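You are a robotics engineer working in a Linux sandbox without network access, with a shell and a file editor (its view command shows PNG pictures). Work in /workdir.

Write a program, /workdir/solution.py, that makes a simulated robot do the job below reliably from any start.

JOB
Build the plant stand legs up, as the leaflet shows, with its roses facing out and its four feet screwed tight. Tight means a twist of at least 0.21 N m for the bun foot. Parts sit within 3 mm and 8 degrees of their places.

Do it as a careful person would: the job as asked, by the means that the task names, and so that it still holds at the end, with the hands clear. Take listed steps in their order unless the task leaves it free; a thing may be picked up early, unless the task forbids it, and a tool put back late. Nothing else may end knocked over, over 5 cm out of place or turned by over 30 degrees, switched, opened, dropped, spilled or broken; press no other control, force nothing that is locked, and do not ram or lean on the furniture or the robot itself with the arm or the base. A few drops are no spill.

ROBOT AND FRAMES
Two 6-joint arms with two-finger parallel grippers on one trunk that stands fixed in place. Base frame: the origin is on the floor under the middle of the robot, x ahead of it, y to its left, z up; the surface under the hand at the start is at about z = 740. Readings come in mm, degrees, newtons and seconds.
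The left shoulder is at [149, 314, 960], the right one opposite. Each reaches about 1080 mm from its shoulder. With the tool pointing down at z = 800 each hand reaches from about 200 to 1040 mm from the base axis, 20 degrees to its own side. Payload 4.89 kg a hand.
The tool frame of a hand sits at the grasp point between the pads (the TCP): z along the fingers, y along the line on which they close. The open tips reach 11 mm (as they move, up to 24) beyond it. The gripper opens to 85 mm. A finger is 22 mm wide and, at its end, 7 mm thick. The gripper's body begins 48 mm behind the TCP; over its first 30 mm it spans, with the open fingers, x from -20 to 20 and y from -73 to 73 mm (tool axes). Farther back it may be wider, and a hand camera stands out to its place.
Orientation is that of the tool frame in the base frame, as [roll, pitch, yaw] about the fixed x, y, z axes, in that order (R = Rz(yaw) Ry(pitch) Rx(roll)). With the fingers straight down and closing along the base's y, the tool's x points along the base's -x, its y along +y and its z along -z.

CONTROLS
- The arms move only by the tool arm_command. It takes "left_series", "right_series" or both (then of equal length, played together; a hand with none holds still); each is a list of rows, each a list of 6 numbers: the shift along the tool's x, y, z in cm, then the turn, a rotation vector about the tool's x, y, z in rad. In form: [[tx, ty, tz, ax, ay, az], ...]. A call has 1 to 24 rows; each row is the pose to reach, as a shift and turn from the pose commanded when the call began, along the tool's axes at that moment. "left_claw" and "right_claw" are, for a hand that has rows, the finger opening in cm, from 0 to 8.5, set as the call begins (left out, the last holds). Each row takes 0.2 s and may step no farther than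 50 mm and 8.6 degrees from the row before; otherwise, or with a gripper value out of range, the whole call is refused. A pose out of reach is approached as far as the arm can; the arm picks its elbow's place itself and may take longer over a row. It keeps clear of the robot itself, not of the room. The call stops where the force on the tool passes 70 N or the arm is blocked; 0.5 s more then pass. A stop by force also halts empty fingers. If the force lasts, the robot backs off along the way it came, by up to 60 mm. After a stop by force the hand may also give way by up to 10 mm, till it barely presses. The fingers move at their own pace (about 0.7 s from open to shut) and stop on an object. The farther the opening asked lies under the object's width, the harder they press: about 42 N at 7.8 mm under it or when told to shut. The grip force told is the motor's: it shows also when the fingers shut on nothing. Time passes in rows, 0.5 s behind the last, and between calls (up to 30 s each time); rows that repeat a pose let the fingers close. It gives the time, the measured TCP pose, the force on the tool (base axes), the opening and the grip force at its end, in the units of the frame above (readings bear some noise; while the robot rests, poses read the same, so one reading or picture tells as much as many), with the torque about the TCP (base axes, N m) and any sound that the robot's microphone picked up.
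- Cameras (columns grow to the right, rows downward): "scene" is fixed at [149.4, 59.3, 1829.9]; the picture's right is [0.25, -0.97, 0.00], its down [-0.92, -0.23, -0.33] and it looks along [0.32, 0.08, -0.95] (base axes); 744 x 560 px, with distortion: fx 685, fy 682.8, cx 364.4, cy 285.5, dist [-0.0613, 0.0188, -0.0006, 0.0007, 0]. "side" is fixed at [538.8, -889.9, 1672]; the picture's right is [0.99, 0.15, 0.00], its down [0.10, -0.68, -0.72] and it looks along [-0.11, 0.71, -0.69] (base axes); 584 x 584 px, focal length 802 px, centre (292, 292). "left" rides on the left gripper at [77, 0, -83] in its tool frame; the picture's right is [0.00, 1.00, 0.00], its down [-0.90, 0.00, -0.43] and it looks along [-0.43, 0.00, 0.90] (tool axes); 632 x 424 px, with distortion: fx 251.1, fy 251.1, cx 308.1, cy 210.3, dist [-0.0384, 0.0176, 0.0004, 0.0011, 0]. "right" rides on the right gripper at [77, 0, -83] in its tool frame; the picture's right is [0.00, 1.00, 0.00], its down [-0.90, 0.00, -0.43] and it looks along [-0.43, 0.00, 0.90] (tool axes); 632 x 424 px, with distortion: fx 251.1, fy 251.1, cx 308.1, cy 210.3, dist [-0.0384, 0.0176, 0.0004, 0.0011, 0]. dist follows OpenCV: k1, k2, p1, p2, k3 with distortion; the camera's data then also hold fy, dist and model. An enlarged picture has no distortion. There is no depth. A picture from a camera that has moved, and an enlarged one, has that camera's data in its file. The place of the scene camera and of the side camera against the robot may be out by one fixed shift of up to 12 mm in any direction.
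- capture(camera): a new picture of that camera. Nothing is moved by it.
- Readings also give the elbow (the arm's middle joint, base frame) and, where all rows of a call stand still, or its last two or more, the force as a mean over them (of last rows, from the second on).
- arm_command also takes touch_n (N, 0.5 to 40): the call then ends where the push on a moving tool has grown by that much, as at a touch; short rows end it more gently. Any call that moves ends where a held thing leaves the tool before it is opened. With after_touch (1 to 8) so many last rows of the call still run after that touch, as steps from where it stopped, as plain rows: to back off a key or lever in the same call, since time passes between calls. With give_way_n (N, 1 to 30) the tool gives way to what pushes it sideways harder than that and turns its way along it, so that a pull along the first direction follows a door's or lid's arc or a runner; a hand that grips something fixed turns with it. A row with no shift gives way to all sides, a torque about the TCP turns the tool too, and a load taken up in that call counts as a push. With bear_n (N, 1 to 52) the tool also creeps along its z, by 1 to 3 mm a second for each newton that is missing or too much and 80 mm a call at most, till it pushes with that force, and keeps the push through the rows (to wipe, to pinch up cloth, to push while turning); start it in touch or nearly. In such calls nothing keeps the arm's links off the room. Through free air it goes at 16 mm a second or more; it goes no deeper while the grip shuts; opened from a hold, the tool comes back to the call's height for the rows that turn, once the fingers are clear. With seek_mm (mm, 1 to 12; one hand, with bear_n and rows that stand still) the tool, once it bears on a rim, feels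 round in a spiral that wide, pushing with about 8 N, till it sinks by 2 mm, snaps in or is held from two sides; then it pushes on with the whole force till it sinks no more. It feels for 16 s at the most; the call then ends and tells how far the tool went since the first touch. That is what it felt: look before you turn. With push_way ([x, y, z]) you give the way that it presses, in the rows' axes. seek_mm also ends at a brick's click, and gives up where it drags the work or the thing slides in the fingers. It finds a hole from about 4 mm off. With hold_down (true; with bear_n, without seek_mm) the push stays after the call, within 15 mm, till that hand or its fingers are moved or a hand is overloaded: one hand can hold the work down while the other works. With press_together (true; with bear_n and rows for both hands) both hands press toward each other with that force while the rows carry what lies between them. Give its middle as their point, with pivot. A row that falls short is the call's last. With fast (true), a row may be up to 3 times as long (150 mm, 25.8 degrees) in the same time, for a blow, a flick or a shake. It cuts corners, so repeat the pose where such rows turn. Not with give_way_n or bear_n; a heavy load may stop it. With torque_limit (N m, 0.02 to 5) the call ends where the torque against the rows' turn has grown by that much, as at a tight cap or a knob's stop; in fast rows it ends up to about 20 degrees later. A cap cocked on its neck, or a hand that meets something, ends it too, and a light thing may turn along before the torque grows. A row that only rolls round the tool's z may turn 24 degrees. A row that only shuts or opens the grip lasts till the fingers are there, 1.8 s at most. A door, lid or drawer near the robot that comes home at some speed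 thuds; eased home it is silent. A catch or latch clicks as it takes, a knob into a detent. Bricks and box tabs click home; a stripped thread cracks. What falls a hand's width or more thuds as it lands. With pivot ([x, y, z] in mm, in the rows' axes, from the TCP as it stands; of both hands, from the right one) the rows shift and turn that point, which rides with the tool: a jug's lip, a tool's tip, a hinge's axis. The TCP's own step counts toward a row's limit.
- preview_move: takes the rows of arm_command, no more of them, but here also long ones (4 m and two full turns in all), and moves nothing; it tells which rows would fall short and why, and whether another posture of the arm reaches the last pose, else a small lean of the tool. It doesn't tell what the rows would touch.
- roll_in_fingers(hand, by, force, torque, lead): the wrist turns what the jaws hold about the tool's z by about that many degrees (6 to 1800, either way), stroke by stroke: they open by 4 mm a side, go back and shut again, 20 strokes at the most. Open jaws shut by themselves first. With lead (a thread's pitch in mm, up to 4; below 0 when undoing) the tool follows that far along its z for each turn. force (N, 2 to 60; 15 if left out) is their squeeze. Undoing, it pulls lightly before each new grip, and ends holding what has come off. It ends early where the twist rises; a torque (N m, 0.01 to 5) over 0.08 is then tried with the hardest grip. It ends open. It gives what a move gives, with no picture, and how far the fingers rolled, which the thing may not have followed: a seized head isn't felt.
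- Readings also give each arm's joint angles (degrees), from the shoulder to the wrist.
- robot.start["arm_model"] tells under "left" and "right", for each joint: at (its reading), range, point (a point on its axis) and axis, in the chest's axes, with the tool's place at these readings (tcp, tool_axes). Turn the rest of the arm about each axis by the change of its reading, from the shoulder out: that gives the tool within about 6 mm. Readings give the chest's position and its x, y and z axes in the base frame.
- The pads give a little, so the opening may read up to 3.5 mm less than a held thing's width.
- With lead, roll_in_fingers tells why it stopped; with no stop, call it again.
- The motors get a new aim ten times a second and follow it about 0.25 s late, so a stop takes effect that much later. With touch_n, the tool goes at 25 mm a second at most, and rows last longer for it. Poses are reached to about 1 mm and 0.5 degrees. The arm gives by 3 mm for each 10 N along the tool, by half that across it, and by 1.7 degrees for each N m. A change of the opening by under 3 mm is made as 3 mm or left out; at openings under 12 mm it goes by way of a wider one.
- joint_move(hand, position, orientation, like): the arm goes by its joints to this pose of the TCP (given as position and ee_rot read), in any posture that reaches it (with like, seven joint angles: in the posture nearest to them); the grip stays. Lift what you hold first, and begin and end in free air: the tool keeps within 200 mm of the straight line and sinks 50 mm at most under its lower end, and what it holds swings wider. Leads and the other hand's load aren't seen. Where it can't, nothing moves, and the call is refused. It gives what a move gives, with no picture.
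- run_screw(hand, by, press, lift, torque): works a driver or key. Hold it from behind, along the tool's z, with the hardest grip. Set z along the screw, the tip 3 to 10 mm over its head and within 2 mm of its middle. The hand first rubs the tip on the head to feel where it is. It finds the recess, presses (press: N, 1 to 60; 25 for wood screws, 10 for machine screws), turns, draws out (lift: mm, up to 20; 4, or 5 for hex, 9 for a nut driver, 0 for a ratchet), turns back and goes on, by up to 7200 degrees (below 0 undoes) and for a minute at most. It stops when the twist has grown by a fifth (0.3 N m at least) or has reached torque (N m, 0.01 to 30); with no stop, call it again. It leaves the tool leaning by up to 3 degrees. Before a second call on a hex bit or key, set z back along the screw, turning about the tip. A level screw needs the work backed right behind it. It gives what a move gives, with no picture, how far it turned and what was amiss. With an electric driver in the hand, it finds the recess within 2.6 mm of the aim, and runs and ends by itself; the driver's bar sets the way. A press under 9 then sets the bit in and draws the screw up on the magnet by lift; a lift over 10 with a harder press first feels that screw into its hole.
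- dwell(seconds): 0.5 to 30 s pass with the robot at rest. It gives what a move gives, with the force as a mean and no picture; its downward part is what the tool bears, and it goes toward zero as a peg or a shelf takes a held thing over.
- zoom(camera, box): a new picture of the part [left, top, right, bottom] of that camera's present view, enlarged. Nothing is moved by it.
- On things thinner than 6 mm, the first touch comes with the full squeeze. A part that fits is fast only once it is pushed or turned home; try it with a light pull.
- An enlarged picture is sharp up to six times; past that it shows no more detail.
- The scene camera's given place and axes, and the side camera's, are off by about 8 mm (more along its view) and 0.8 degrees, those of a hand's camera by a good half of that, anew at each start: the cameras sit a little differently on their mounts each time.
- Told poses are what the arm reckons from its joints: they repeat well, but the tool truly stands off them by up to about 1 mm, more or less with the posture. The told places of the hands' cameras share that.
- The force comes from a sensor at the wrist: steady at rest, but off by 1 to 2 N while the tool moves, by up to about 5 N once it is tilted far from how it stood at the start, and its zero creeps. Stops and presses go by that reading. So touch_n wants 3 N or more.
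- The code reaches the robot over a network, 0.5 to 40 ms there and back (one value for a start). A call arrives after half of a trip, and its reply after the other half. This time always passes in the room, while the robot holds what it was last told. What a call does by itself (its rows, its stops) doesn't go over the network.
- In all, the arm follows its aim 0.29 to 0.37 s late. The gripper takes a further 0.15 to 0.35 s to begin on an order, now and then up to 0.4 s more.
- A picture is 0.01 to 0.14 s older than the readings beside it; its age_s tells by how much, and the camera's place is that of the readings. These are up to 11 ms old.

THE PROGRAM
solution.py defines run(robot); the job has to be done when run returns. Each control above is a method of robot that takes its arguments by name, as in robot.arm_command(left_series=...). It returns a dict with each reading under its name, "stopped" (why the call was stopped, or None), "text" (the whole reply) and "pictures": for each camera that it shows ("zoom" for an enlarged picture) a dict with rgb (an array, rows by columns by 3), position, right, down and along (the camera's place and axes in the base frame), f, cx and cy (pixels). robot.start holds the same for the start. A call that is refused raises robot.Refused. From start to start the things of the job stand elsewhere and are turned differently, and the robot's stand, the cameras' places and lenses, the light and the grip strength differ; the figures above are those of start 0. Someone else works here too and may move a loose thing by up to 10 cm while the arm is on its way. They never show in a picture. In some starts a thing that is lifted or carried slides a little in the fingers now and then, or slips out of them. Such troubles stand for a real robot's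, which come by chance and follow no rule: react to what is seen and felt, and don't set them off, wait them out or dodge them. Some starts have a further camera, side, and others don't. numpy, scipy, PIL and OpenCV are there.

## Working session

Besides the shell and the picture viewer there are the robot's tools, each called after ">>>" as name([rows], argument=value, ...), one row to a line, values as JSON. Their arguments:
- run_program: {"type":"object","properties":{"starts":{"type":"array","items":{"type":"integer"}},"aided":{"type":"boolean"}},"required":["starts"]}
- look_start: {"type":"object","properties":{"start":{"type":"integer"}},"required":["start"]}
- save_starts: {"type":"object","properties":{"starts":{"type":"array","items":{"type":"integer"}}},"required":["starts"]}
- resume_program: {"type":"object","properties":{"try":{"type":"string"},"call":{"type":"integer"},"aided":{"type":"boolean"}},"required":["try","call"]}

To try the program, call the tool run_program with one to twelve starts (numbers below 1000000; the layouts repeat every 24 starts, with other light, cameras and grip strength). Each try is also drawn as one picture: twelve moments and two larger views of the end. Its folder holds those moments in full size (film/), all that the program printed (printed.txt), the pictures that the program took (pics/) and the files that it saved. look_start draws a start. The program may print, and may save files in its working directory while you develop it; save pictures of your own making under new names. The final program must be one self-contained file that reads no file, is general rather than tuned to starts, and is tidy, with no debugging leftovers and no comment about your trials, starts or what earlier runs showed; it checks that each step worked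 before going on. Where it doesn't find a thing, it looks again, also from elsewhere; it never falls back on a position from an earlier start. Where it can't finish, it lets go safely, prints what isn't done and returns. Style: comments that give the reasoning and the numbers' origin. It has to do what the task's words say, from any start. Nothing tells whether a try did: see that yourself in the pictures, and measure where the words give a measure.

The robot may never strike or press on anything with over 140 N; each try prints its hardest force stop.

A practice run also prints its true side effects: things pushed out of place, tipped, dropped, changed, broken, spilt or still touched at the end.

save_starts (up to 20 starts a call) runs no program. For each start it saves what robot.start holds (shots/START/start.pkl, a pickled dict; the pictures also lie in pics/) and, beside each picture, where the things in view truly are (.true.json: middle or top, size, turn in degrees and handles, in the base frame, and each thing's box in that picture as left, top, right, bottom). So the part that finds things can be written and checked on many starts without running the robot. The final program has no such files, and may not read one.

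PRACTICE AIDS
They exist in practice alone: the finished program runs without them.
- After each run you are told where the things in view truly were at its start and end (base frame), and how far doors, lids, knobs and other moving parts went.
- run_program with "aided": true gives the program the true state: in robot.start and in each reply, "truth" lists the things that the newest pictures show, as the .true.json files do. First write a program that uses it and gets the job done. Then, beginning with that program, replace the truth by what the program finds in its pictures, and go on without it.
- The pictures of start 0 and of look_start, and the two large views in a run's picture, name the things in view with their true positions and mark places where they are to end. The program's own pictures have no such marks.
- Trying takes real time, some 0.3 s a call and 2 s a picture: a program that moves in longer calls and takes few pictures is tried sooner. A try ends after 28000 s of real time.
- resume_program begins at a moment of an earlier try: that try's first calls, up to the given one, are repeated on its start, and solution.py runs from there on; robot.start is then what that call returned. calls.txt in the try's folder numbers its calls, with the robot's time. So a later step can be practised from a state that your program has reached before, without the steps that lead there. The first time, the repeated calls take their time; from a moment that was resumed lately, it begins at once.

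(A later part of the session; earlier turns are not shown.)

```bash
cd /workdir && wc -l src/* && cat src/75_plan.py
```

```text
    17 src/00_head.py
    81 src/10_geom.py
   146 src/20_shapes.py
    75 src/25_parts.py
   265 src/30_vision.py
   246 src/40_arm.py
   186 src/50_rig.py
    92 src/60_bench.py
   420 src/65_survey.py
   154 src/70_site.py
   384 src/75_plan.py
   204 src/80_crew.py
   171 src/85_work.py
   353 src/90_build.py
  2794 total


# ---------------------------------------------------------------- choosing how to grip

HOVER = 60.0        # the hand stops this far over a grip; it clears the pegs and every part's top
SIGHT = 45.0        # with a part this far over a rod, the hand's camera sees the tip past it
SPARE = 16.0        # the fingers open this much wider than the part
LEAST_GAP = -2.0    # as a last resort the hand may use up this much of the obstacles' margins
NO_ARM = np.array([[0, 0, -1e4, 0]])


def raised(T, height):
    return shift(z=height) @ T


class Hold:
    """A way to grip a part: the tool's pose in the part's frame, the width between the pads, a cost."""

    def __init__(self, tool, width, cost, spare=SPARE):
        self.tool, self.width, self.cost, self.opening = tool, width, cost, width + spare
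        # Fingers that shut farther than this are empty; a block taken by its corners may turn to two thirds of that width.
        self.least = 0.55 * width
        # This gives the full squeeze, yet fingers that lose their part don't close on a rod.
        self.shut = max(self.least - 4, 0)


def holds(width, frames, rows):
    """Each row gives x and z of the point between the fingertips, the hand's lean, and the cost."""
    return [Hold(frame @ hand_pose((x, 0, z), 0, lean) @ shift(z=-tip_reach(width)), width, cost)
            for x, z, lean, cost in rows for frame in frames]


def both_ways(*rows):
    return [(sign * x, z, sign * lean, cost) for x, z, lean, cost in rows for sign in (1, -1)]


# Parts are taken deep, so that one that slides is still held; blocks and aprons then slide home on their own.
# A block goes far down its rod, so the hand leans to let the rod pass between palm and camera, or behind the plug.
# An apron is taken off its middle, which puts the nearer rod's tip in the nook under the camera's stalk.
# A rail is taken beside its notch, the camera over one hole. The steep leans serve for far and fallen parts.
HOLDS = {
    BLOCKS: holds(32, turns(90), [(-4, 9, -20, 0), (-4, 22, -20, 5), (-3, 14, 40, 5), (-5, 18, 55, 9), (5, 18, -60, 9), (0, 7, 0, 1),
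                                  (-2, 9, 20, 2), (4, 14, -40, 3), (4, 24, -70, 9)] + both_ways((5, 27, 30, 12), (5, 26, 45, 13))),
    APRONS: holds(14, turns(180), [(22, 13, 0, 0), (22, 25, 0, 5), (0, 13, 0, 1), (-22, 13, 0, 2)] + both_ways(
        (-4, 20, 25, 3), (-8, 18, 45, 6), (42, 20, 0, 7), (38, 20, 25, 8), (35, 18, 45, 9), (35, 22, 62, 10))),
    LEGS: holds(27, [LEVEL], [(0, 57, 0, 0)] + both_ways((-6, 62, 20, 2), (-9, 62, 32, 3), (-12, 62, 45, 4), (-9, 66, 75, 9), *(
        (x, z + dz, lean, cost + abs(dz) / 7) for dz in (0, -20, 20) for x, z, lean, cost in
        ((-4, 58, 45, 5), (-6, 52, 60, 6), (-9, 45, 90, 3), (-6, 40, 120, 5), (-4, 34, 135, 6))))),
    RAILS: holds(20, [LEVEL, RAIL_FLIP], [(28, 2.5, 0, 0), (-28, 2.5, 0, 2)] + both_ways(
        (24, 6.6, 25, 4), (-24, 6.6, 25, 4), (24, 9.8, 45, 8), (-24, 9.8, 45, 8), (55, 2.5, 0, 6), (55, 6.6, 25, 10))),
    FEET: holds(32, [LEVEL], [(0, 3.5, 0, 0)] + both_ways(
        (-2.6, 6, 20, 2), (-3.5, 8.3, 32, 3), (-4.5, 10.3, 45, 4), (-5, 12, 57, 6), (-5, 13, 66, 8), (-9, 13, 90, 4), (-4.5, 16, 135, 6))),
}
# Taken by one end, the fingers pointing along it, a rail serves as a rake.
RAKE_HOLDS = holds(20, [LEVEL, RAIL_FLIP], [(-85, 9.8, -45, 20)])
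HOLDS[RAILS] += RAKE_HOLDS
# Heights over its seat at which a part may be let go; an apron is still 12 mm in its slots at the last.
EARLY = dict.fromkeys((BLOCKS, APRONS), np.arange(0, 29, 3.5))


# Where no usual hold fits, the pads may meet a part anywhere between these two points.
SPINES = {BLOCKS: [(0, 0, 12), (0, 0, 29)], APRONS: [(-46, 0, 19.5), (46, 0, 19.5)], LEGS: [(0, 0, 15), (0, 0, 80)],
          RAILS: [(-100, 0, 6), (100, 0, 6)], FEET: [(0, 0, 12), (0, 0, 15)]}


class Grip:
    """One hand at a part that has a given pose.

    The hand comes and goes through the offsets in `out`; it lets go `early` above that pose.
    """

    def __init__(self, hand, hold, pose, out=(HOVER * UP,), early=0.0):
        self.hand, self.hold, self.pose, self.out, self.early = hand, hold, pose, list(out), early
        self.tool, self.cost = pose @ hold.tool, 0.0

    def way(self, stride=22.0):
        """Tool poses from the grip outward."""
        steps = [0 * UP]
        for offset in self.out:
            steps += list(np.linspace(steps[-1], offset, int(np.ceil(norm(offset - steps[-1]) / stride)) + 1)[1:])
        return [shift(*step) @ self.tool for step in steps]


class Stroke(Grip):
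    """A rail comes down behind a part, its tip slanting away, and draws it toward a side; the pose is the rail's last."""

    def __init__(self, hand, hold, part, bench, side, slant, length):
        frame = shift(*part.middle[:2], bench[2, 3]) @ turn("z", side)
        x, _, z = apply(inverse(frame) @ part.pose, part.shape.hull).T
        behind = np.max(z * np.tan(np.radians(slant)) - x) + 12
        pose = frame @ shift(length - behind, 0, 6) @ turn("y", 90 + slant) @ shift(-RAIL.bounds[1, 0], 0, -RAIL_HEIGHT)
        self.part, self.pull, self.style = part, length * frame[:3, 0], (side, slant, length)
        super().__init__(hand, hold, pose if hold.tool[2, 2] < 0 else pose @ RAIL_FLIP, [-self.pull, (z.max() + 15) * UP - self.pull])


def free_grip(hand, part, numbers, lift):
    """A grip from five numbers between -1 and 1, with a first lift straight up; the fingers always close level."""
    along, side, lean, deep, across = numbers
    a, b = apply(part.pose, SPINES[part.kind])
    # Something long that lies flat has to be taken across; a block may be taken by its corners.
    side = heading(b - a) + 180 * (side < 0) if norm((b - a)[:2]) > 40 else 200 * side
    tool = hand_pose((a + b + along * (b - a)) / 2, side, 72 * lean)
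    width = 2 * round(np.ptp(apply(part.pose, part.shape.hull) @ tool[:3, 1]) / 2)
    # The fingertips reach 4 to 14 mm past that point, and it stays 5 mm inside the pads' edges.
    tool = tool @ shift(6 * across, 0, 9 + 5 * deep - tip_reach(width))
    cost = abs(across) + 1.5 * (1 - deep) + abs(lean) + 0.02 * norm((b - a)[:2]) * abs(along)
    return Grip(hand, Hold(inverse(part.pose) @ tool, width, cost, 10), part.pose, [lift * UP] * (lift > 0))


class Planner:
    """Chooses hands and grips for the site as it is now; each check is made once."""

    def __init__(self, rig, site):
        self.rig, self.site = rig, site
        self.known = {}

    def _room(self, hand, without):
        return Room(self.rig.arms[hand], self.site.solids(*without), NO_ARM)

    @staticmethod
    def _gaps(room, grip, enough):
        """The open hand's gap to each obstacle on the way to a grip, and the joint angles there; None if out of reach."""
        Q = []
        for T in grip.way():
            Q.append(room.arm.solve(raised(T, grip.early)))
            if Q[-1] is None:
                return None, None
        Q, skin = np.array(Q), hand_skin(grip.hold.opening)
        gaps = room.gaps(Q[:1], skin, enough)[0]
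        if gaps.min() > -5 and len(Q) > 1:
            gaps = np.minimum(gaps, room.gaps(Q[1:], skin, enough).min(0))
        return gaps, Q

    def _best(self, hand, hold, poses, without, rise, early=0.0):
        """The cheapest of these poses for a hand to grip at, coming straight down from that height, or None."""
        room = self._room(hand, without)
        grips = []
        # With the camera toward the shoulder the wrist is in the middle of its range; try those first.
        for pose in sorted(poses, key=lambda T: (T @ hold.tool)[:3, 0] @ unit(T[:3, 3] - room.arm.shoulder)):
            grip = Grip(hand, hold, pose, [(rise - early) * UP], early)
            tilt = np.degrees(np.arccos(np.clip(-grip.tool[2, 2], -1, 1)))
            gaps, Q = self._gaps(room, grip, 8.0) if tilt < 77 and abs(grip.tool[2, 1]) < 0.3 else (None, None)
            if gaps is not None and gaps.min() > -0.5:
                gaps = np.minimum(gaps, room.gaps(Q[:1], hand_skin(hold.width), 8.0)[0])
            # Fingertips close over the bench, which is the first obstacle, are no fault; the arm needs play for corrections.
            if gaps is not None and gaps[0] > -0.5 and gaps[1:].min() > 0.5:
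                strain = 0.5 * np.sum(8 - gaps[1:]) + 0.3 * max(15 - room.arm.play(Q), 0) + 0.005 * abs(Q[0, 5])
                grip.cost = strain + 0.03 * tilt + 0.1 * early
                grips.append(grip)
                if strain < 1.5 * len(grips):
                    break
        return min(grips, key=lambda g: g.cost, default=None)

    def squeeze_in(self, part, *without):
        """Search all ways of pinching a part for the one with most room; gives that room and the grip."""
        def room_at(grip):
            gaps, Q = self._gaps(room, grip, 12.0)
            if gaps is None:
                # Lead the search toward poses with the wrist nearer to the shoulder.
                return -100 - 0.1 * norm(apply(grip.tool, [0, 0, -room.arm.tool]) - shoulder), 0.0
            # The part itself and the bench only have to be missed, also as the tips swing forward in shutting.
            return min(gaps[2:].min(), 12 + 12 * min(gaps[:2].min() - 2, 0)), room.arm.play(Q)

        def fault(numbers):
            grip = free_grip(hand, part, numbers, lift)
            gap, play = room_at(grip)
            return grip.hold.cost - gap - 0.2 * min(play, 12)

        best, lift = (-np.inf, None), self.site.lift_needed(part, part.pose)
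        for hand in sorted(HANDS, key=lambda h: norm(self.rig.arms[h].shoulder - part.middle)):
            room = Room(self.rig.arms[hand], [part.solid(0.0)] + self.site.solids(part, *without), NO_ARM)
            shoulder = room.arm.shoulder
            if best[0] > 6 or norm(shoulder - part.middle) > room.arm.reach:
                break
            numbers = differential_evolution(fault, [(-1, 1)] * 5, strategy="randtobest1bin", popsize=30, maxiter=40, tol=0,
                                             recombination=0.9, polish=False, seed=int(self.rig.reading["time"])).x
            grip = free_grip(hand, part, numbers, lift)
            # The way out is the freest, for hand and part, of straight up, eight slanting ones and straight back.
            ways = [apply(turn("z", a), [r, 0, max(HOVER, lift + 20)]) for r, a in [(0, 0)] + [(45, a) for a in range(0, 360, 45)]]
            ways = [Grip(hand, grip.hold, part.pose, grip.out + [end]) for end in ways + [lift * UP - 120 * grip.tool[:3, 2]]]
            around, load = self._room(hand, (part, *without)), apply(inverse(grip.hold.tool), part.kind.skin)
            grip = max(ways, key=lambda g: room_at(g)[0] + min(around.gap_along(g.way(12)[1 + 2 * len(grip.out):], load), 2)
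                       + 0.3 * around.gap_along(g.way()[-1:], hand_skin(g.hold.opening), 20.0))
            best = max(best, (room_at(grip)[0], grip), key=lambda b: b[0])
        return best

    def _once(self, key, work):
            self.known[key] = work()

    def on_bench(self, hand, hold, part, pose, *without):
        """A grip on a part that rests at this pose, or None."""
        def work():
            rise = max(HOVER, self.site.lift_needed(part, pose))
            grip = self._best(hand, hold, [pose @ S for S in SAME[part.kind]], (part, *without), rise)
            if grip:
                grip.cost += 5 * part.mishaps.count((hand, hold))
            return grip
        return self._once((hand, hold, part, pose.tobytes(), without), work)

    def on_stand(self, hand, hold, kind, seat):
        """A grip with which a part goes to this seat, or None."""
        def work():
            pose = self.site.stand.pose @ seat
            poses, rise = [pose @ S for S in SAME[kind] if S[2, 2] > 0], ROD_TIP + SIGHT - seat_height(kind, seat)
            if kind is FEET and hold.tool[2, 2] > -0.999:
                # A foot is screwed on by the wrist, so the hand has to be on its axis.
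                return None
            grips = (self._best(hand, hold, poses, (), rise, early) for early in EARLY.get(kind, [0])[::2])
            grip = min(itertools.islice(filter(None, grips), 2), key=lambda g: g.cost, default=None)
            if grip:
                grip.cost += 5 * self.site.mishaps.count((hand, hold, seat.tobytes()))
            return grip
        return self._once((hand, hold, seat.tobytes()), work)

    def finishes(self, hand, hold, kind, seats):
        grips = [(self.on_stand(hand, hold, kind, seat), seat) for seat in seats]
        return min((g for g in grips if g[0]), key=lambda g: g[0].cost, default=None)

    def direct(self, parts, seats, busy):
        """The cheapest way from the bench straight to a seat: (part, pick, put, seat), or None."""
        best, least = None, np.inf
        for hold, hand in itertools.product(sorted(HOLDS[parts[0].kind], key=lambda h: h.cost), HANDS):
            cost = hold.cost + 3 * (hand != busy)
            for part in parts:
                pick = cost < least and self.on_bench(hand, hold, part, part.pose)
                put = pick and cost + pick.cost < least and self.finishes(hand, hold, part.kind, seats)
                if put and cost + pick.cost + put[0].cost < least:
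                    best, least = (part, pick, *put), cost + pick.cost + put[0].cost
        return best

    def picks(self, part, *without):
        grips = [self.on_bench(hand, hold, part, part.pose, *without) for hold in HOLDS[part.kind] for hand in HANDS]
        return sorted(filter(None, grips), key=lambda g: g.cost + g.hold.cost)

    def resting_places(self, part, tilts):
        """Poses in which a part can be set down on the bare bench, the better places first."""
        for spot, tilt in itertools.product(self.site.free_spots(part)[:14], tilts):
            round_here = part.kind in (LEGS, FEET) and abs(tilt[2, 2]) > 0.9
            for yaw in [LEVEL] if round_here else turns(30):
                if self.site.has_room(part, spot @ yaw @ tilt):
                    yield spot @ yaw @ tilt

    def set_down(self, part, picks, tilts, useful):
        """A way to a place on the bench at which `useful` gives a cost: (part, pick, put, None), or None."""
        best, least, found = None, np.inf, 0
        for pose in self.resting_places(part, tilts):
            for pick in picks[:6]:
                put = self.on_bench(pick.hand, pick.hold, part, pose)
                if put:
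                    cost = pick.hold.cost + pick.cost + put.cost + useful(pose)
                    found += cost < np.inf
                    if cost < least:
                        best, least = (part, pick, put, None), cost
                    break
            if found >= 8:
                break
        return best

    def regrip(self, part, seats):
        """A move after which the part can go straight to a seat; else one that leaves it nearer to upright."""
        kind, picks = part.kind, self.picks(part)
        if not picks:
            return None
        ends = [(hold.cost + put[0].cost, hand, hold) for hold in HOLDS[kind] for hand in HANDS
                for put in [self.finishes(hand, hold, kind, seats)] if put]
        ends.sort(key=lambda end: end[0])

        def finishing(pose):
            return next((cost + grip.cost for cost, hand, hold in ends
                         for grip in [self.on_bench(hand, hold, part, pose)] if grip), np.inf)

        upright, as_it_is = kind.resting(seats[0]), kind.resting(part.pose)
        lying = [tilts[0] for tilts, _ in kind.rests if abs(tilts[0][2, 2]) < 0.5 and part.pose[2, 2] < -0.5]
        for tilts in ([upright], [as_it_is], lying):
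            plan = self.set_down(part, picks, tilts, finishing)
            if plan:
                return plan
        return self.set_down(part, picks, lying, lambda pose: 0.0)

    def best_stroke(self, part):
        """The stroke that brings a part nearest to a shoulder, and the neighbours in its way; or None."""
        neighbours, hold, rated = self.site.neighbours(part), RAKE_HOLDS[0], []
        skin = np.vstack([hand_skin(hold.width), apply(inverse(hold.tool), RAILS.skin)])
        for hand in HANDS:
            arm, fixed = self.rig.arms[hand], self._room(hand, (part, *neighbours))
            loose, toward = Room(arm, [t.solid(2.5) for t in neighbours], NO_ARM), arm.shoulder - part.middle
            # A slant of 20 degrees would tip a standing leg over.
            slants = (0, 10) if np.ptp(apply(part.pose, part.shape.hull)[:, 2]) > 60 else (0, 10, 20)
            for side, slant, length in itertools.product(heading(toward) + np.arange(-60, 61, 10), slants, (70, 110, 150)):
                stroke = Stroke(hand, hold, part, self.site.bench, side, slant, length)
                Q = [arm.solve(T) for T in stroke.way(20.0)]
                if all(q is not None for q in Q):
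                    drawn = apply(inverse(stroke.tool) @ shift(*stroke.pull) @ part.pose, part.kind.skin)
                    gaps = [np.minimum(room.gaps(np.array(Q), skin, 10.0).min(0), room.gaps(np.array(Q[:length // 20]), drawn, 10.0).min(0))
                            for room in (fixed, loose)]
                    gap, in_the_way = gaps[0][1:].min(), [t for t, g in zip(neighbours, gaps[1]) if g < 5]
                    if gap > 4:
                        rated.append((gap + 0.1 * stroke.pull @ unit(toward) - 4 * len(in_the_way), stroke, in_the_way))
        return max(rated, key=lambda r: r[0])[1:] if rated else None

    def rake(self, part, keep_from, depth):
        """A move in which a rail draws a part toward the robot, or one that makes ready for that; or None."""
        def pick_at(rail, pose):
            return min(filter(None, (self.on_bench(stroke.hand, hold, rail, pose) for hold in RAKE_HOLDS)), key=lambda g: g.cost, default=None)

        rails = [rail for rail in self.site.loose(RAILS) if rail is not part]
        stroke, in_the_way = rails and self.best_stroke(part) or (None, ())
        if in_the_way or not stroke:
            return in_the_way and depth and self.fetch(in_the_way[0], (part, *keep_from), depth - 1)
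        for rail in rails:
            pick = pick_at(rail, rail.pose)
            if pick:
                return rail, pick, Stroke(pick.hand, pick.hold, part, self.site.bench, *stroke.style), None
        moves = (self.set_down(rail, self.picks(rail), [RAILS.nearest_rest(rail.pose)],
                               lambda pose: getattr(pick_at(rail, pose), "cost", np.inf)) for rail in rails)
        return next(filter(None, moves), None)

    def fetch(self, part, keep_from=(), depth=2):
        """A move that brings a part out into the open, or that first takes away a neighbour in the way of that."""
        def openness(pose):
            # In the open the plainest hold works, and the part is well away from where it was in the way.
            if any(norm(pose[:3, 3] - other.middle) < 180 for other in (part, *keep_from)):
                return np.inf
            return min((grip.cost for hand in HANDS for grip in [self.on_bench(hand, HOLDS[part.kind][0], part, pose)] if grip), default=20.0)

        def lift_out(picks):
            tilts = part.kind.nearest_rest(part.pose), part.kind.resting(part.pose)
            return next(filter(None, (self.set_down(part, picks, [tilt], openness) for tilt in tilts)), None)

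        picks, neighbours = self.picks(part), self.site.neighbours(part)
        if picks:
            return lift_out(picks)
        gap, pick = self.squeeze_in(part)
        wider, freer = self.squeeze_in(part, *neighbours) if gap < 6 and depth else (gap, pick)
        for other in neighbours if wider > max(gap + 2, 2) else ():
            in_the_way = self._gaps(Room(self.rig.arms[freer.hand], [other.solid(2.5)], NO_ARM), freer, 12.0)[0][0] < min(wider, 6)
            plan = in_the_way and self.fetch(other, (part, *keep_from), depth - 1)
            if plan:
                return plan
        return (gap > 2 and not part.mishaps and lift_out([pick]) or self.rake(part, keep_from, depth)
                or gap > LEAST_GAP and lift_out([pick]))

    def fetch_early(self):
        """A move for a part that no usual hold would reach any more past the finished stand, or None."""
        later = copy.copy(self.site)
        later.clutter = self.site.clutter + [(kind.shape, later.stand.pose @ seat, 1.5) for kind, seats, _ in STEPS for seat in seats]
        planner = Planner(self.rig, later)
        cut_off = (part for part in later.loose(*PARTS) if not any(
            planner.on_bench(hand, hold, part, part.pose, *later.neighbours(part)) for hold in HOLDS[part.kind] for hand in HANDS))
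        return next(filter(None, map(self.fetch, cut_off)), None)

    def next_move(self, parts, seats, busy):
        def plans():
            yield from map(self.fetch, self.site.astray())
            yield not self.site.built_in() and self.fetch_early()
            yield self.direct(parts, seats, busy)
            yield from (self.regrip(part, seats) for part in parts)
            yield from map(self.fetch, parts)
        return next(filter(None, plans()), None)


# ---------------------------------------------------------------- the leaflet's steps
# Seats are poses in the top's frame.

def seat_height(kind, seat):
    return apply(seat, kind.shape.hull)[:, 2].min()


def at_corners(z):
    return [turn("z", a) @ shift(-ROD_PITCH, -ROD_PITCH, z) for a in (0, 90, 180, 270)]


RAIL_SEAT = BOARD + BLOCK_HEIGHT + LEG_HEIGHT
# Each step gives the kind of part, the seats that it may take, and how many go on.
STEPS = [
    (BLOCKS, at_corners(BOARD), 4),
    (APRONS, [turn("z", a) @ shift(0, -ROD_PITCH, BOARD) for a in (0, 90, 180, 270)], 4),
    (LEGS, at_corners(BOARD + BLOCK_HEIGHT), 4),
    (RAILS, [turn("z", a) @ shift(z=RAIL_SEAT) for a in (45, 135)], 1),
    (RAILS, [turn("z", a) @ shift(z=RAIL_SEAT) @ RAIL_FLIP for a in (45, 135)], 1),
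    (FEET, at_corners(RAIL_SEAT + RAIL_HEIGHT), 4),
]
```

```bash
cd /workdir && cat src/85_work.py
```

```text
# ---------------------------------------------------------------- picking up and putting down

class Handler(Crew):
    """Grips parts, keeps track of how they sit in the fingers, and lets them go."""

    def go(self, hand, poses, **options):
        stopped = self.rig.play(hand, poses, **options)
        if stopped:
            raise Trouble(f"the {hand} hand stopped: {stopped}")

    def move(self, hand, goal, stride=25.0, **options):
        self.go(hand, straight(self.rig.aim[hand], goal, stride), **options)

    def line_up(self, hand, goal):
        """Come down to a pose more exactly than one move does; gives the aim's offset, or None after a touch."""
        offset = np.eye(4)
        for attempt in range(4):
            if attempt:
                # The joints stick by up to a millimetre, so a small correction needs a fresh run-up.
                self.move(hand, raised(goal, 7) @ offset)
            if self.rig.glide(hand, goal @ offset, 5.0, touch_n=6):
                return None
            miss = inverse(self.rig.pose(hand)) @ goal
            sideways = norm((goal[:3, 3] - self.rig.pose(hand)[:3, 3])[:2])
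            if sideways + apart(LEVEL, miss)[1] < 0.4:
                break
            offset = offset @ blend(LEVEL, miss, 0.8)
        return offset

    def pick(self, part, grip):
        """Look at a part from close by, grip it and lift it; gives False if the grip has to be planned anew."""
        rig, site, hand, hold = self.rig, self.site, grip.hand, grip.hold
        self.travel(hand, grip.way()[-1], hold.opening, grip.out[-1][2])
        view = self.look(hand, part.pose, part.shape.bounds, 22)
        freedom = spreads([2, 2, 1], [1, 1, 2]) if part.askew else lying_freedom(3, 3)
        seen = examine(view, part.kind, part.pose, freedom, 6, site.screens(part))
        if seen.support < part.kind.least - 0.1 * part.askew:
            site.refute(part)
            raise Trouble(f"the {part.kind.name} is no longer where it was")
        change, offset, part.pose = seen.pose @ inverse(part.pose), seen.middle - part.middle, seen.pose
        if norm(offset) > 5 or apart(LEVEL, change)[1] > 8:
            return False
        # In a tight spot the hand keeps the direction that was found to be free.
        grip = Grip(hand, hold, (change if hold in HOLDS[part.kind] else shift(*offset)) @ grip.pose, grip.out)
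        self.move(hand, grip.way()[-1])
        self.go(hand, grip.way(5.0)[-2::-1], touch_n=7)
        # The fingers draw the part into their middle and square with their pads.
        miss = inverse(rig.pose(hand)) @ grip.tool
        opening = rig.grip(hand, hold.shut)
        if not hold.least < opening < hold.width + 4:
            rig.grip(hand, hold.opening)
            raise Trouble(f"the fingers shut to {opening:.0f} mm on the {part.kind.name}")
        seated = shift(miss[0, 3], 0, miss[2, 3]) @ inverse(hold.tool)
        if hold in HOLDS[APRONS]:
            # An apron's flat back lies on one pad, however far its beads or its rose push the other.
            seated = seated @ shift(y=opening / 2 - APRON.bounds[1, 1])
        site.loads[hand] = Load(part, hold, seated)
        part.times_gripped += 1
        self.go(hand, grip.way(8.0)[1:])
        self.sight_held(hand)
        return True

    def _look_at_held(self, hand, bounds=None, border=0.0):
        view = self.look(hand, None if bounds is None else self.rig.pose(hand) @ self.site.loads[hand].seated, bounds, border)
        view.cover_fingers(self.rig.opening(hand), 0.3)
        return view

    def sight_held(self, hand, closely=False):
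        """Measure how the part sits in the fingers; gives whether it was found there."""
        load, tool = self.site.loads[hand], self.rig.pose(hand)
        part, shape, before = load.part, load.part.shape, tool @ load.seated
        if load.hold not in HOLDS[part.kind]:
            return False
        views, others = [self._look_at_held(hand, shape.bounds, 14)], self.site.screens(part)
        support, T = find_held(views[0], shape, before, others, range(-4, 29, 4), range(-21, 22, 7))
        if support < 0.75 and part.kind in LONG:
            # Held off its middle, a long part may have swung till it hangs straight down.
            lever = apply(inverse(PADS) @ load.seated, shape.middle)
            tips = np.sign(np.cross(lever, -tool[2, :3])[1]) * np.arange(0, 99, 7)
            swung = find_held(self._look_at_held(hand), shape, before, others, range(0, 29, 7), tips)
            support, T = swung if apart(before, swung[1])[1] > 15 else (support, T)
        if support < 0.5:
            return False
        if closely:
            T = refit_held(views, shape, T, others, 1.0, 1.0, 2.5)
            load.seated = inverse(tool) @ T
            # A long part fills the picture, so its two ends get enlarged ones of their own.
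            for end in (0, 1) if part.kind in LONG else ():
                bounds = shape.bounds.copy()
                bounds[1 - end, 0] = 0.8 * bounds[end, 0]
                if views[0].clear(apply(T, corners(bounds))).any():
                    views.append(self._look_at_held(hand, bounds, 3))
            T = refit_held(views[1:] or views, shape, T, others, 1.0, 1.0, 1.5)
        part.pose, load.seated = T, inverse(tool) @ T
        return True

    def check_hold(self, hand, found):
        """A part that has tipped, or a long one that has slid, is better set down and gripped anew."""
        load = self.site.loads[hand]
        limits = np.array((4.0, 4.0) if load.part.kind in LONG else (20.0, 8.0)) * (1 + load.part.times_gripped // 4)
        if not found or np.any(load.slip() > limits):
            raise BadHold(f"the {load.part.kind.name} has slid in the fingers")

    def let_go(self, hand):
        self.rig.grip(hand, self.site.loads.pop(hand).hold.opening)

    def way_down(self, grip):
        """Tool poses that take the held part from its first touch of the bench to lying as planned."""
        load, room = self.site.loads[grip.hand], self._room(grip.hand, NO_ARM)
        hull, pivot = load.part.shape.hull, (inverse(load.seated) @ PADS)[:3, 3]
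        # The hand leans to undo a tip in the fingers, as far as there is room for that.
        for share in (1.0, 0.7, 0.4, 0.0):
            tool = blend(grip.tool, load.tool_for(grip.pose), share)
            tool = shift(*apply(grip.pose, pivot) - (tool @ PADS)[:3, 3]) @ tool
            if room.gap_along([tool, raised(tool, HOVER + 10)], hand_skin(load.hold.opening)) > -1:
                break
        # The bench undoes the rest: the part rolls down about its lowest corner, turning between the pads.
        hanging = tool @ load.seated
        heel = hull[np.argmin(apply(hanging, hull)[:, 2] + 0.3 * apply(grip.pose, hull)[:, 2])]
        poses = [blend(hanging, grip.pose, share) for share in np.linspace(0, 1, int(apart(hanging, grip.pose)[1] / 2) + 1)]
        return [shift(*(T - grip.pose)[:3, :3] @ (pivot - heel)) @ tool for T in poses]

    def set_down(self, grip):
        """Put the held part on the bench."""
        rig, hand, part = self.rig, grip.hand, self.site.loads[grip.hand].part
        self.travel(hand, raised(self.way_down(grip)[0], HOVER), below=HOVER)
        self.sight_held(hand)
        way = self.way_down(grip)
        self.move(hand, raised(way[0], max(rig.aim[hand][2, 3] - way[0][2, 3], 15)))
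        rig.glide(hand, raised(way[0], 6), 5.0, touch_n=7)
        if len(way) > 3:
            rig.glide(hand, raised(way[0], -3), 1.0, touch_n=4)
            miss = rig.pose(hand)[:3, 3] - way[0][:3, 3] - UP
            rig.play(hand, [shift(*share * miss) @ T for share, T in zip(np.linspace(1, 0, len(way)), way)], touch_n=15)
        rig.glide(hand, raised(way[-1], -3), 1.0, touch_n=4)
        self.let_go(hand)
        part.pose, part.askew = grip.pose, False
        self.move(hand, raised(rig.aim[hand], HOVER), 18.0)
        view = self.look(hand, part.pose, part.shape.bounds, 22)
        if self.site.stands_still(view, part) is False:
            seen = examine(view, part.kind, part.pose, lying_freedom(6, 6), 14, self.site.screens(part))
            part.pose, part.lost = seen.pose, seen.support < part.kind.least + 0.1
            if part.lost:
                raise Trouble(f"the {part.kind.name} has not stayed where it was put")

    def put_back(self, hand):
        """Find the held part a place on the bench, resting as it did before."""
        load = self.site.loads[hand]
        part = load.part
        plan = Planner(self.rig, self.site).set_down(
            part, [Grip(hand, load.hold, part.pose)], [part.kind.nearest_rest(load.origin), part.kind.resting(load.origin)], lambda pose: 0.0)
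        if not plan:
            raise Trouble(f"there is no room to put the {part.kind.name} down")
        self.set_down(plan[2])

    def rake(self, stroke):
        """Draw a part toward the robot with the held rail, put the rail down, and see where the part has got to."""
        rig, site, hand = self.rig, self.site, stroke.hand
        rise = stroke.out[-1][2]
        self.travel(hand, stroke.way()[-1], below=rise)
        self.check_hold(hand, self.sight_held(hand))
        end = site.loads[hand].tool_for(stroke.pose)
        stroke.part.lost = True
        # The stroke ends with a step back, so that the rail doesn't tip the part as it rises.
        for offset in stroke.out[::-1] + [0 * UP, -8 * unit(stroke.pull), rise * UP - 8 * unit(stroke.pull)]:
            self.move(hand, shift(*offset) @ end, 5.0, touch_n=8)
        self.put_back(hand)
        site.forget_lost()
        self.survey(True)
```

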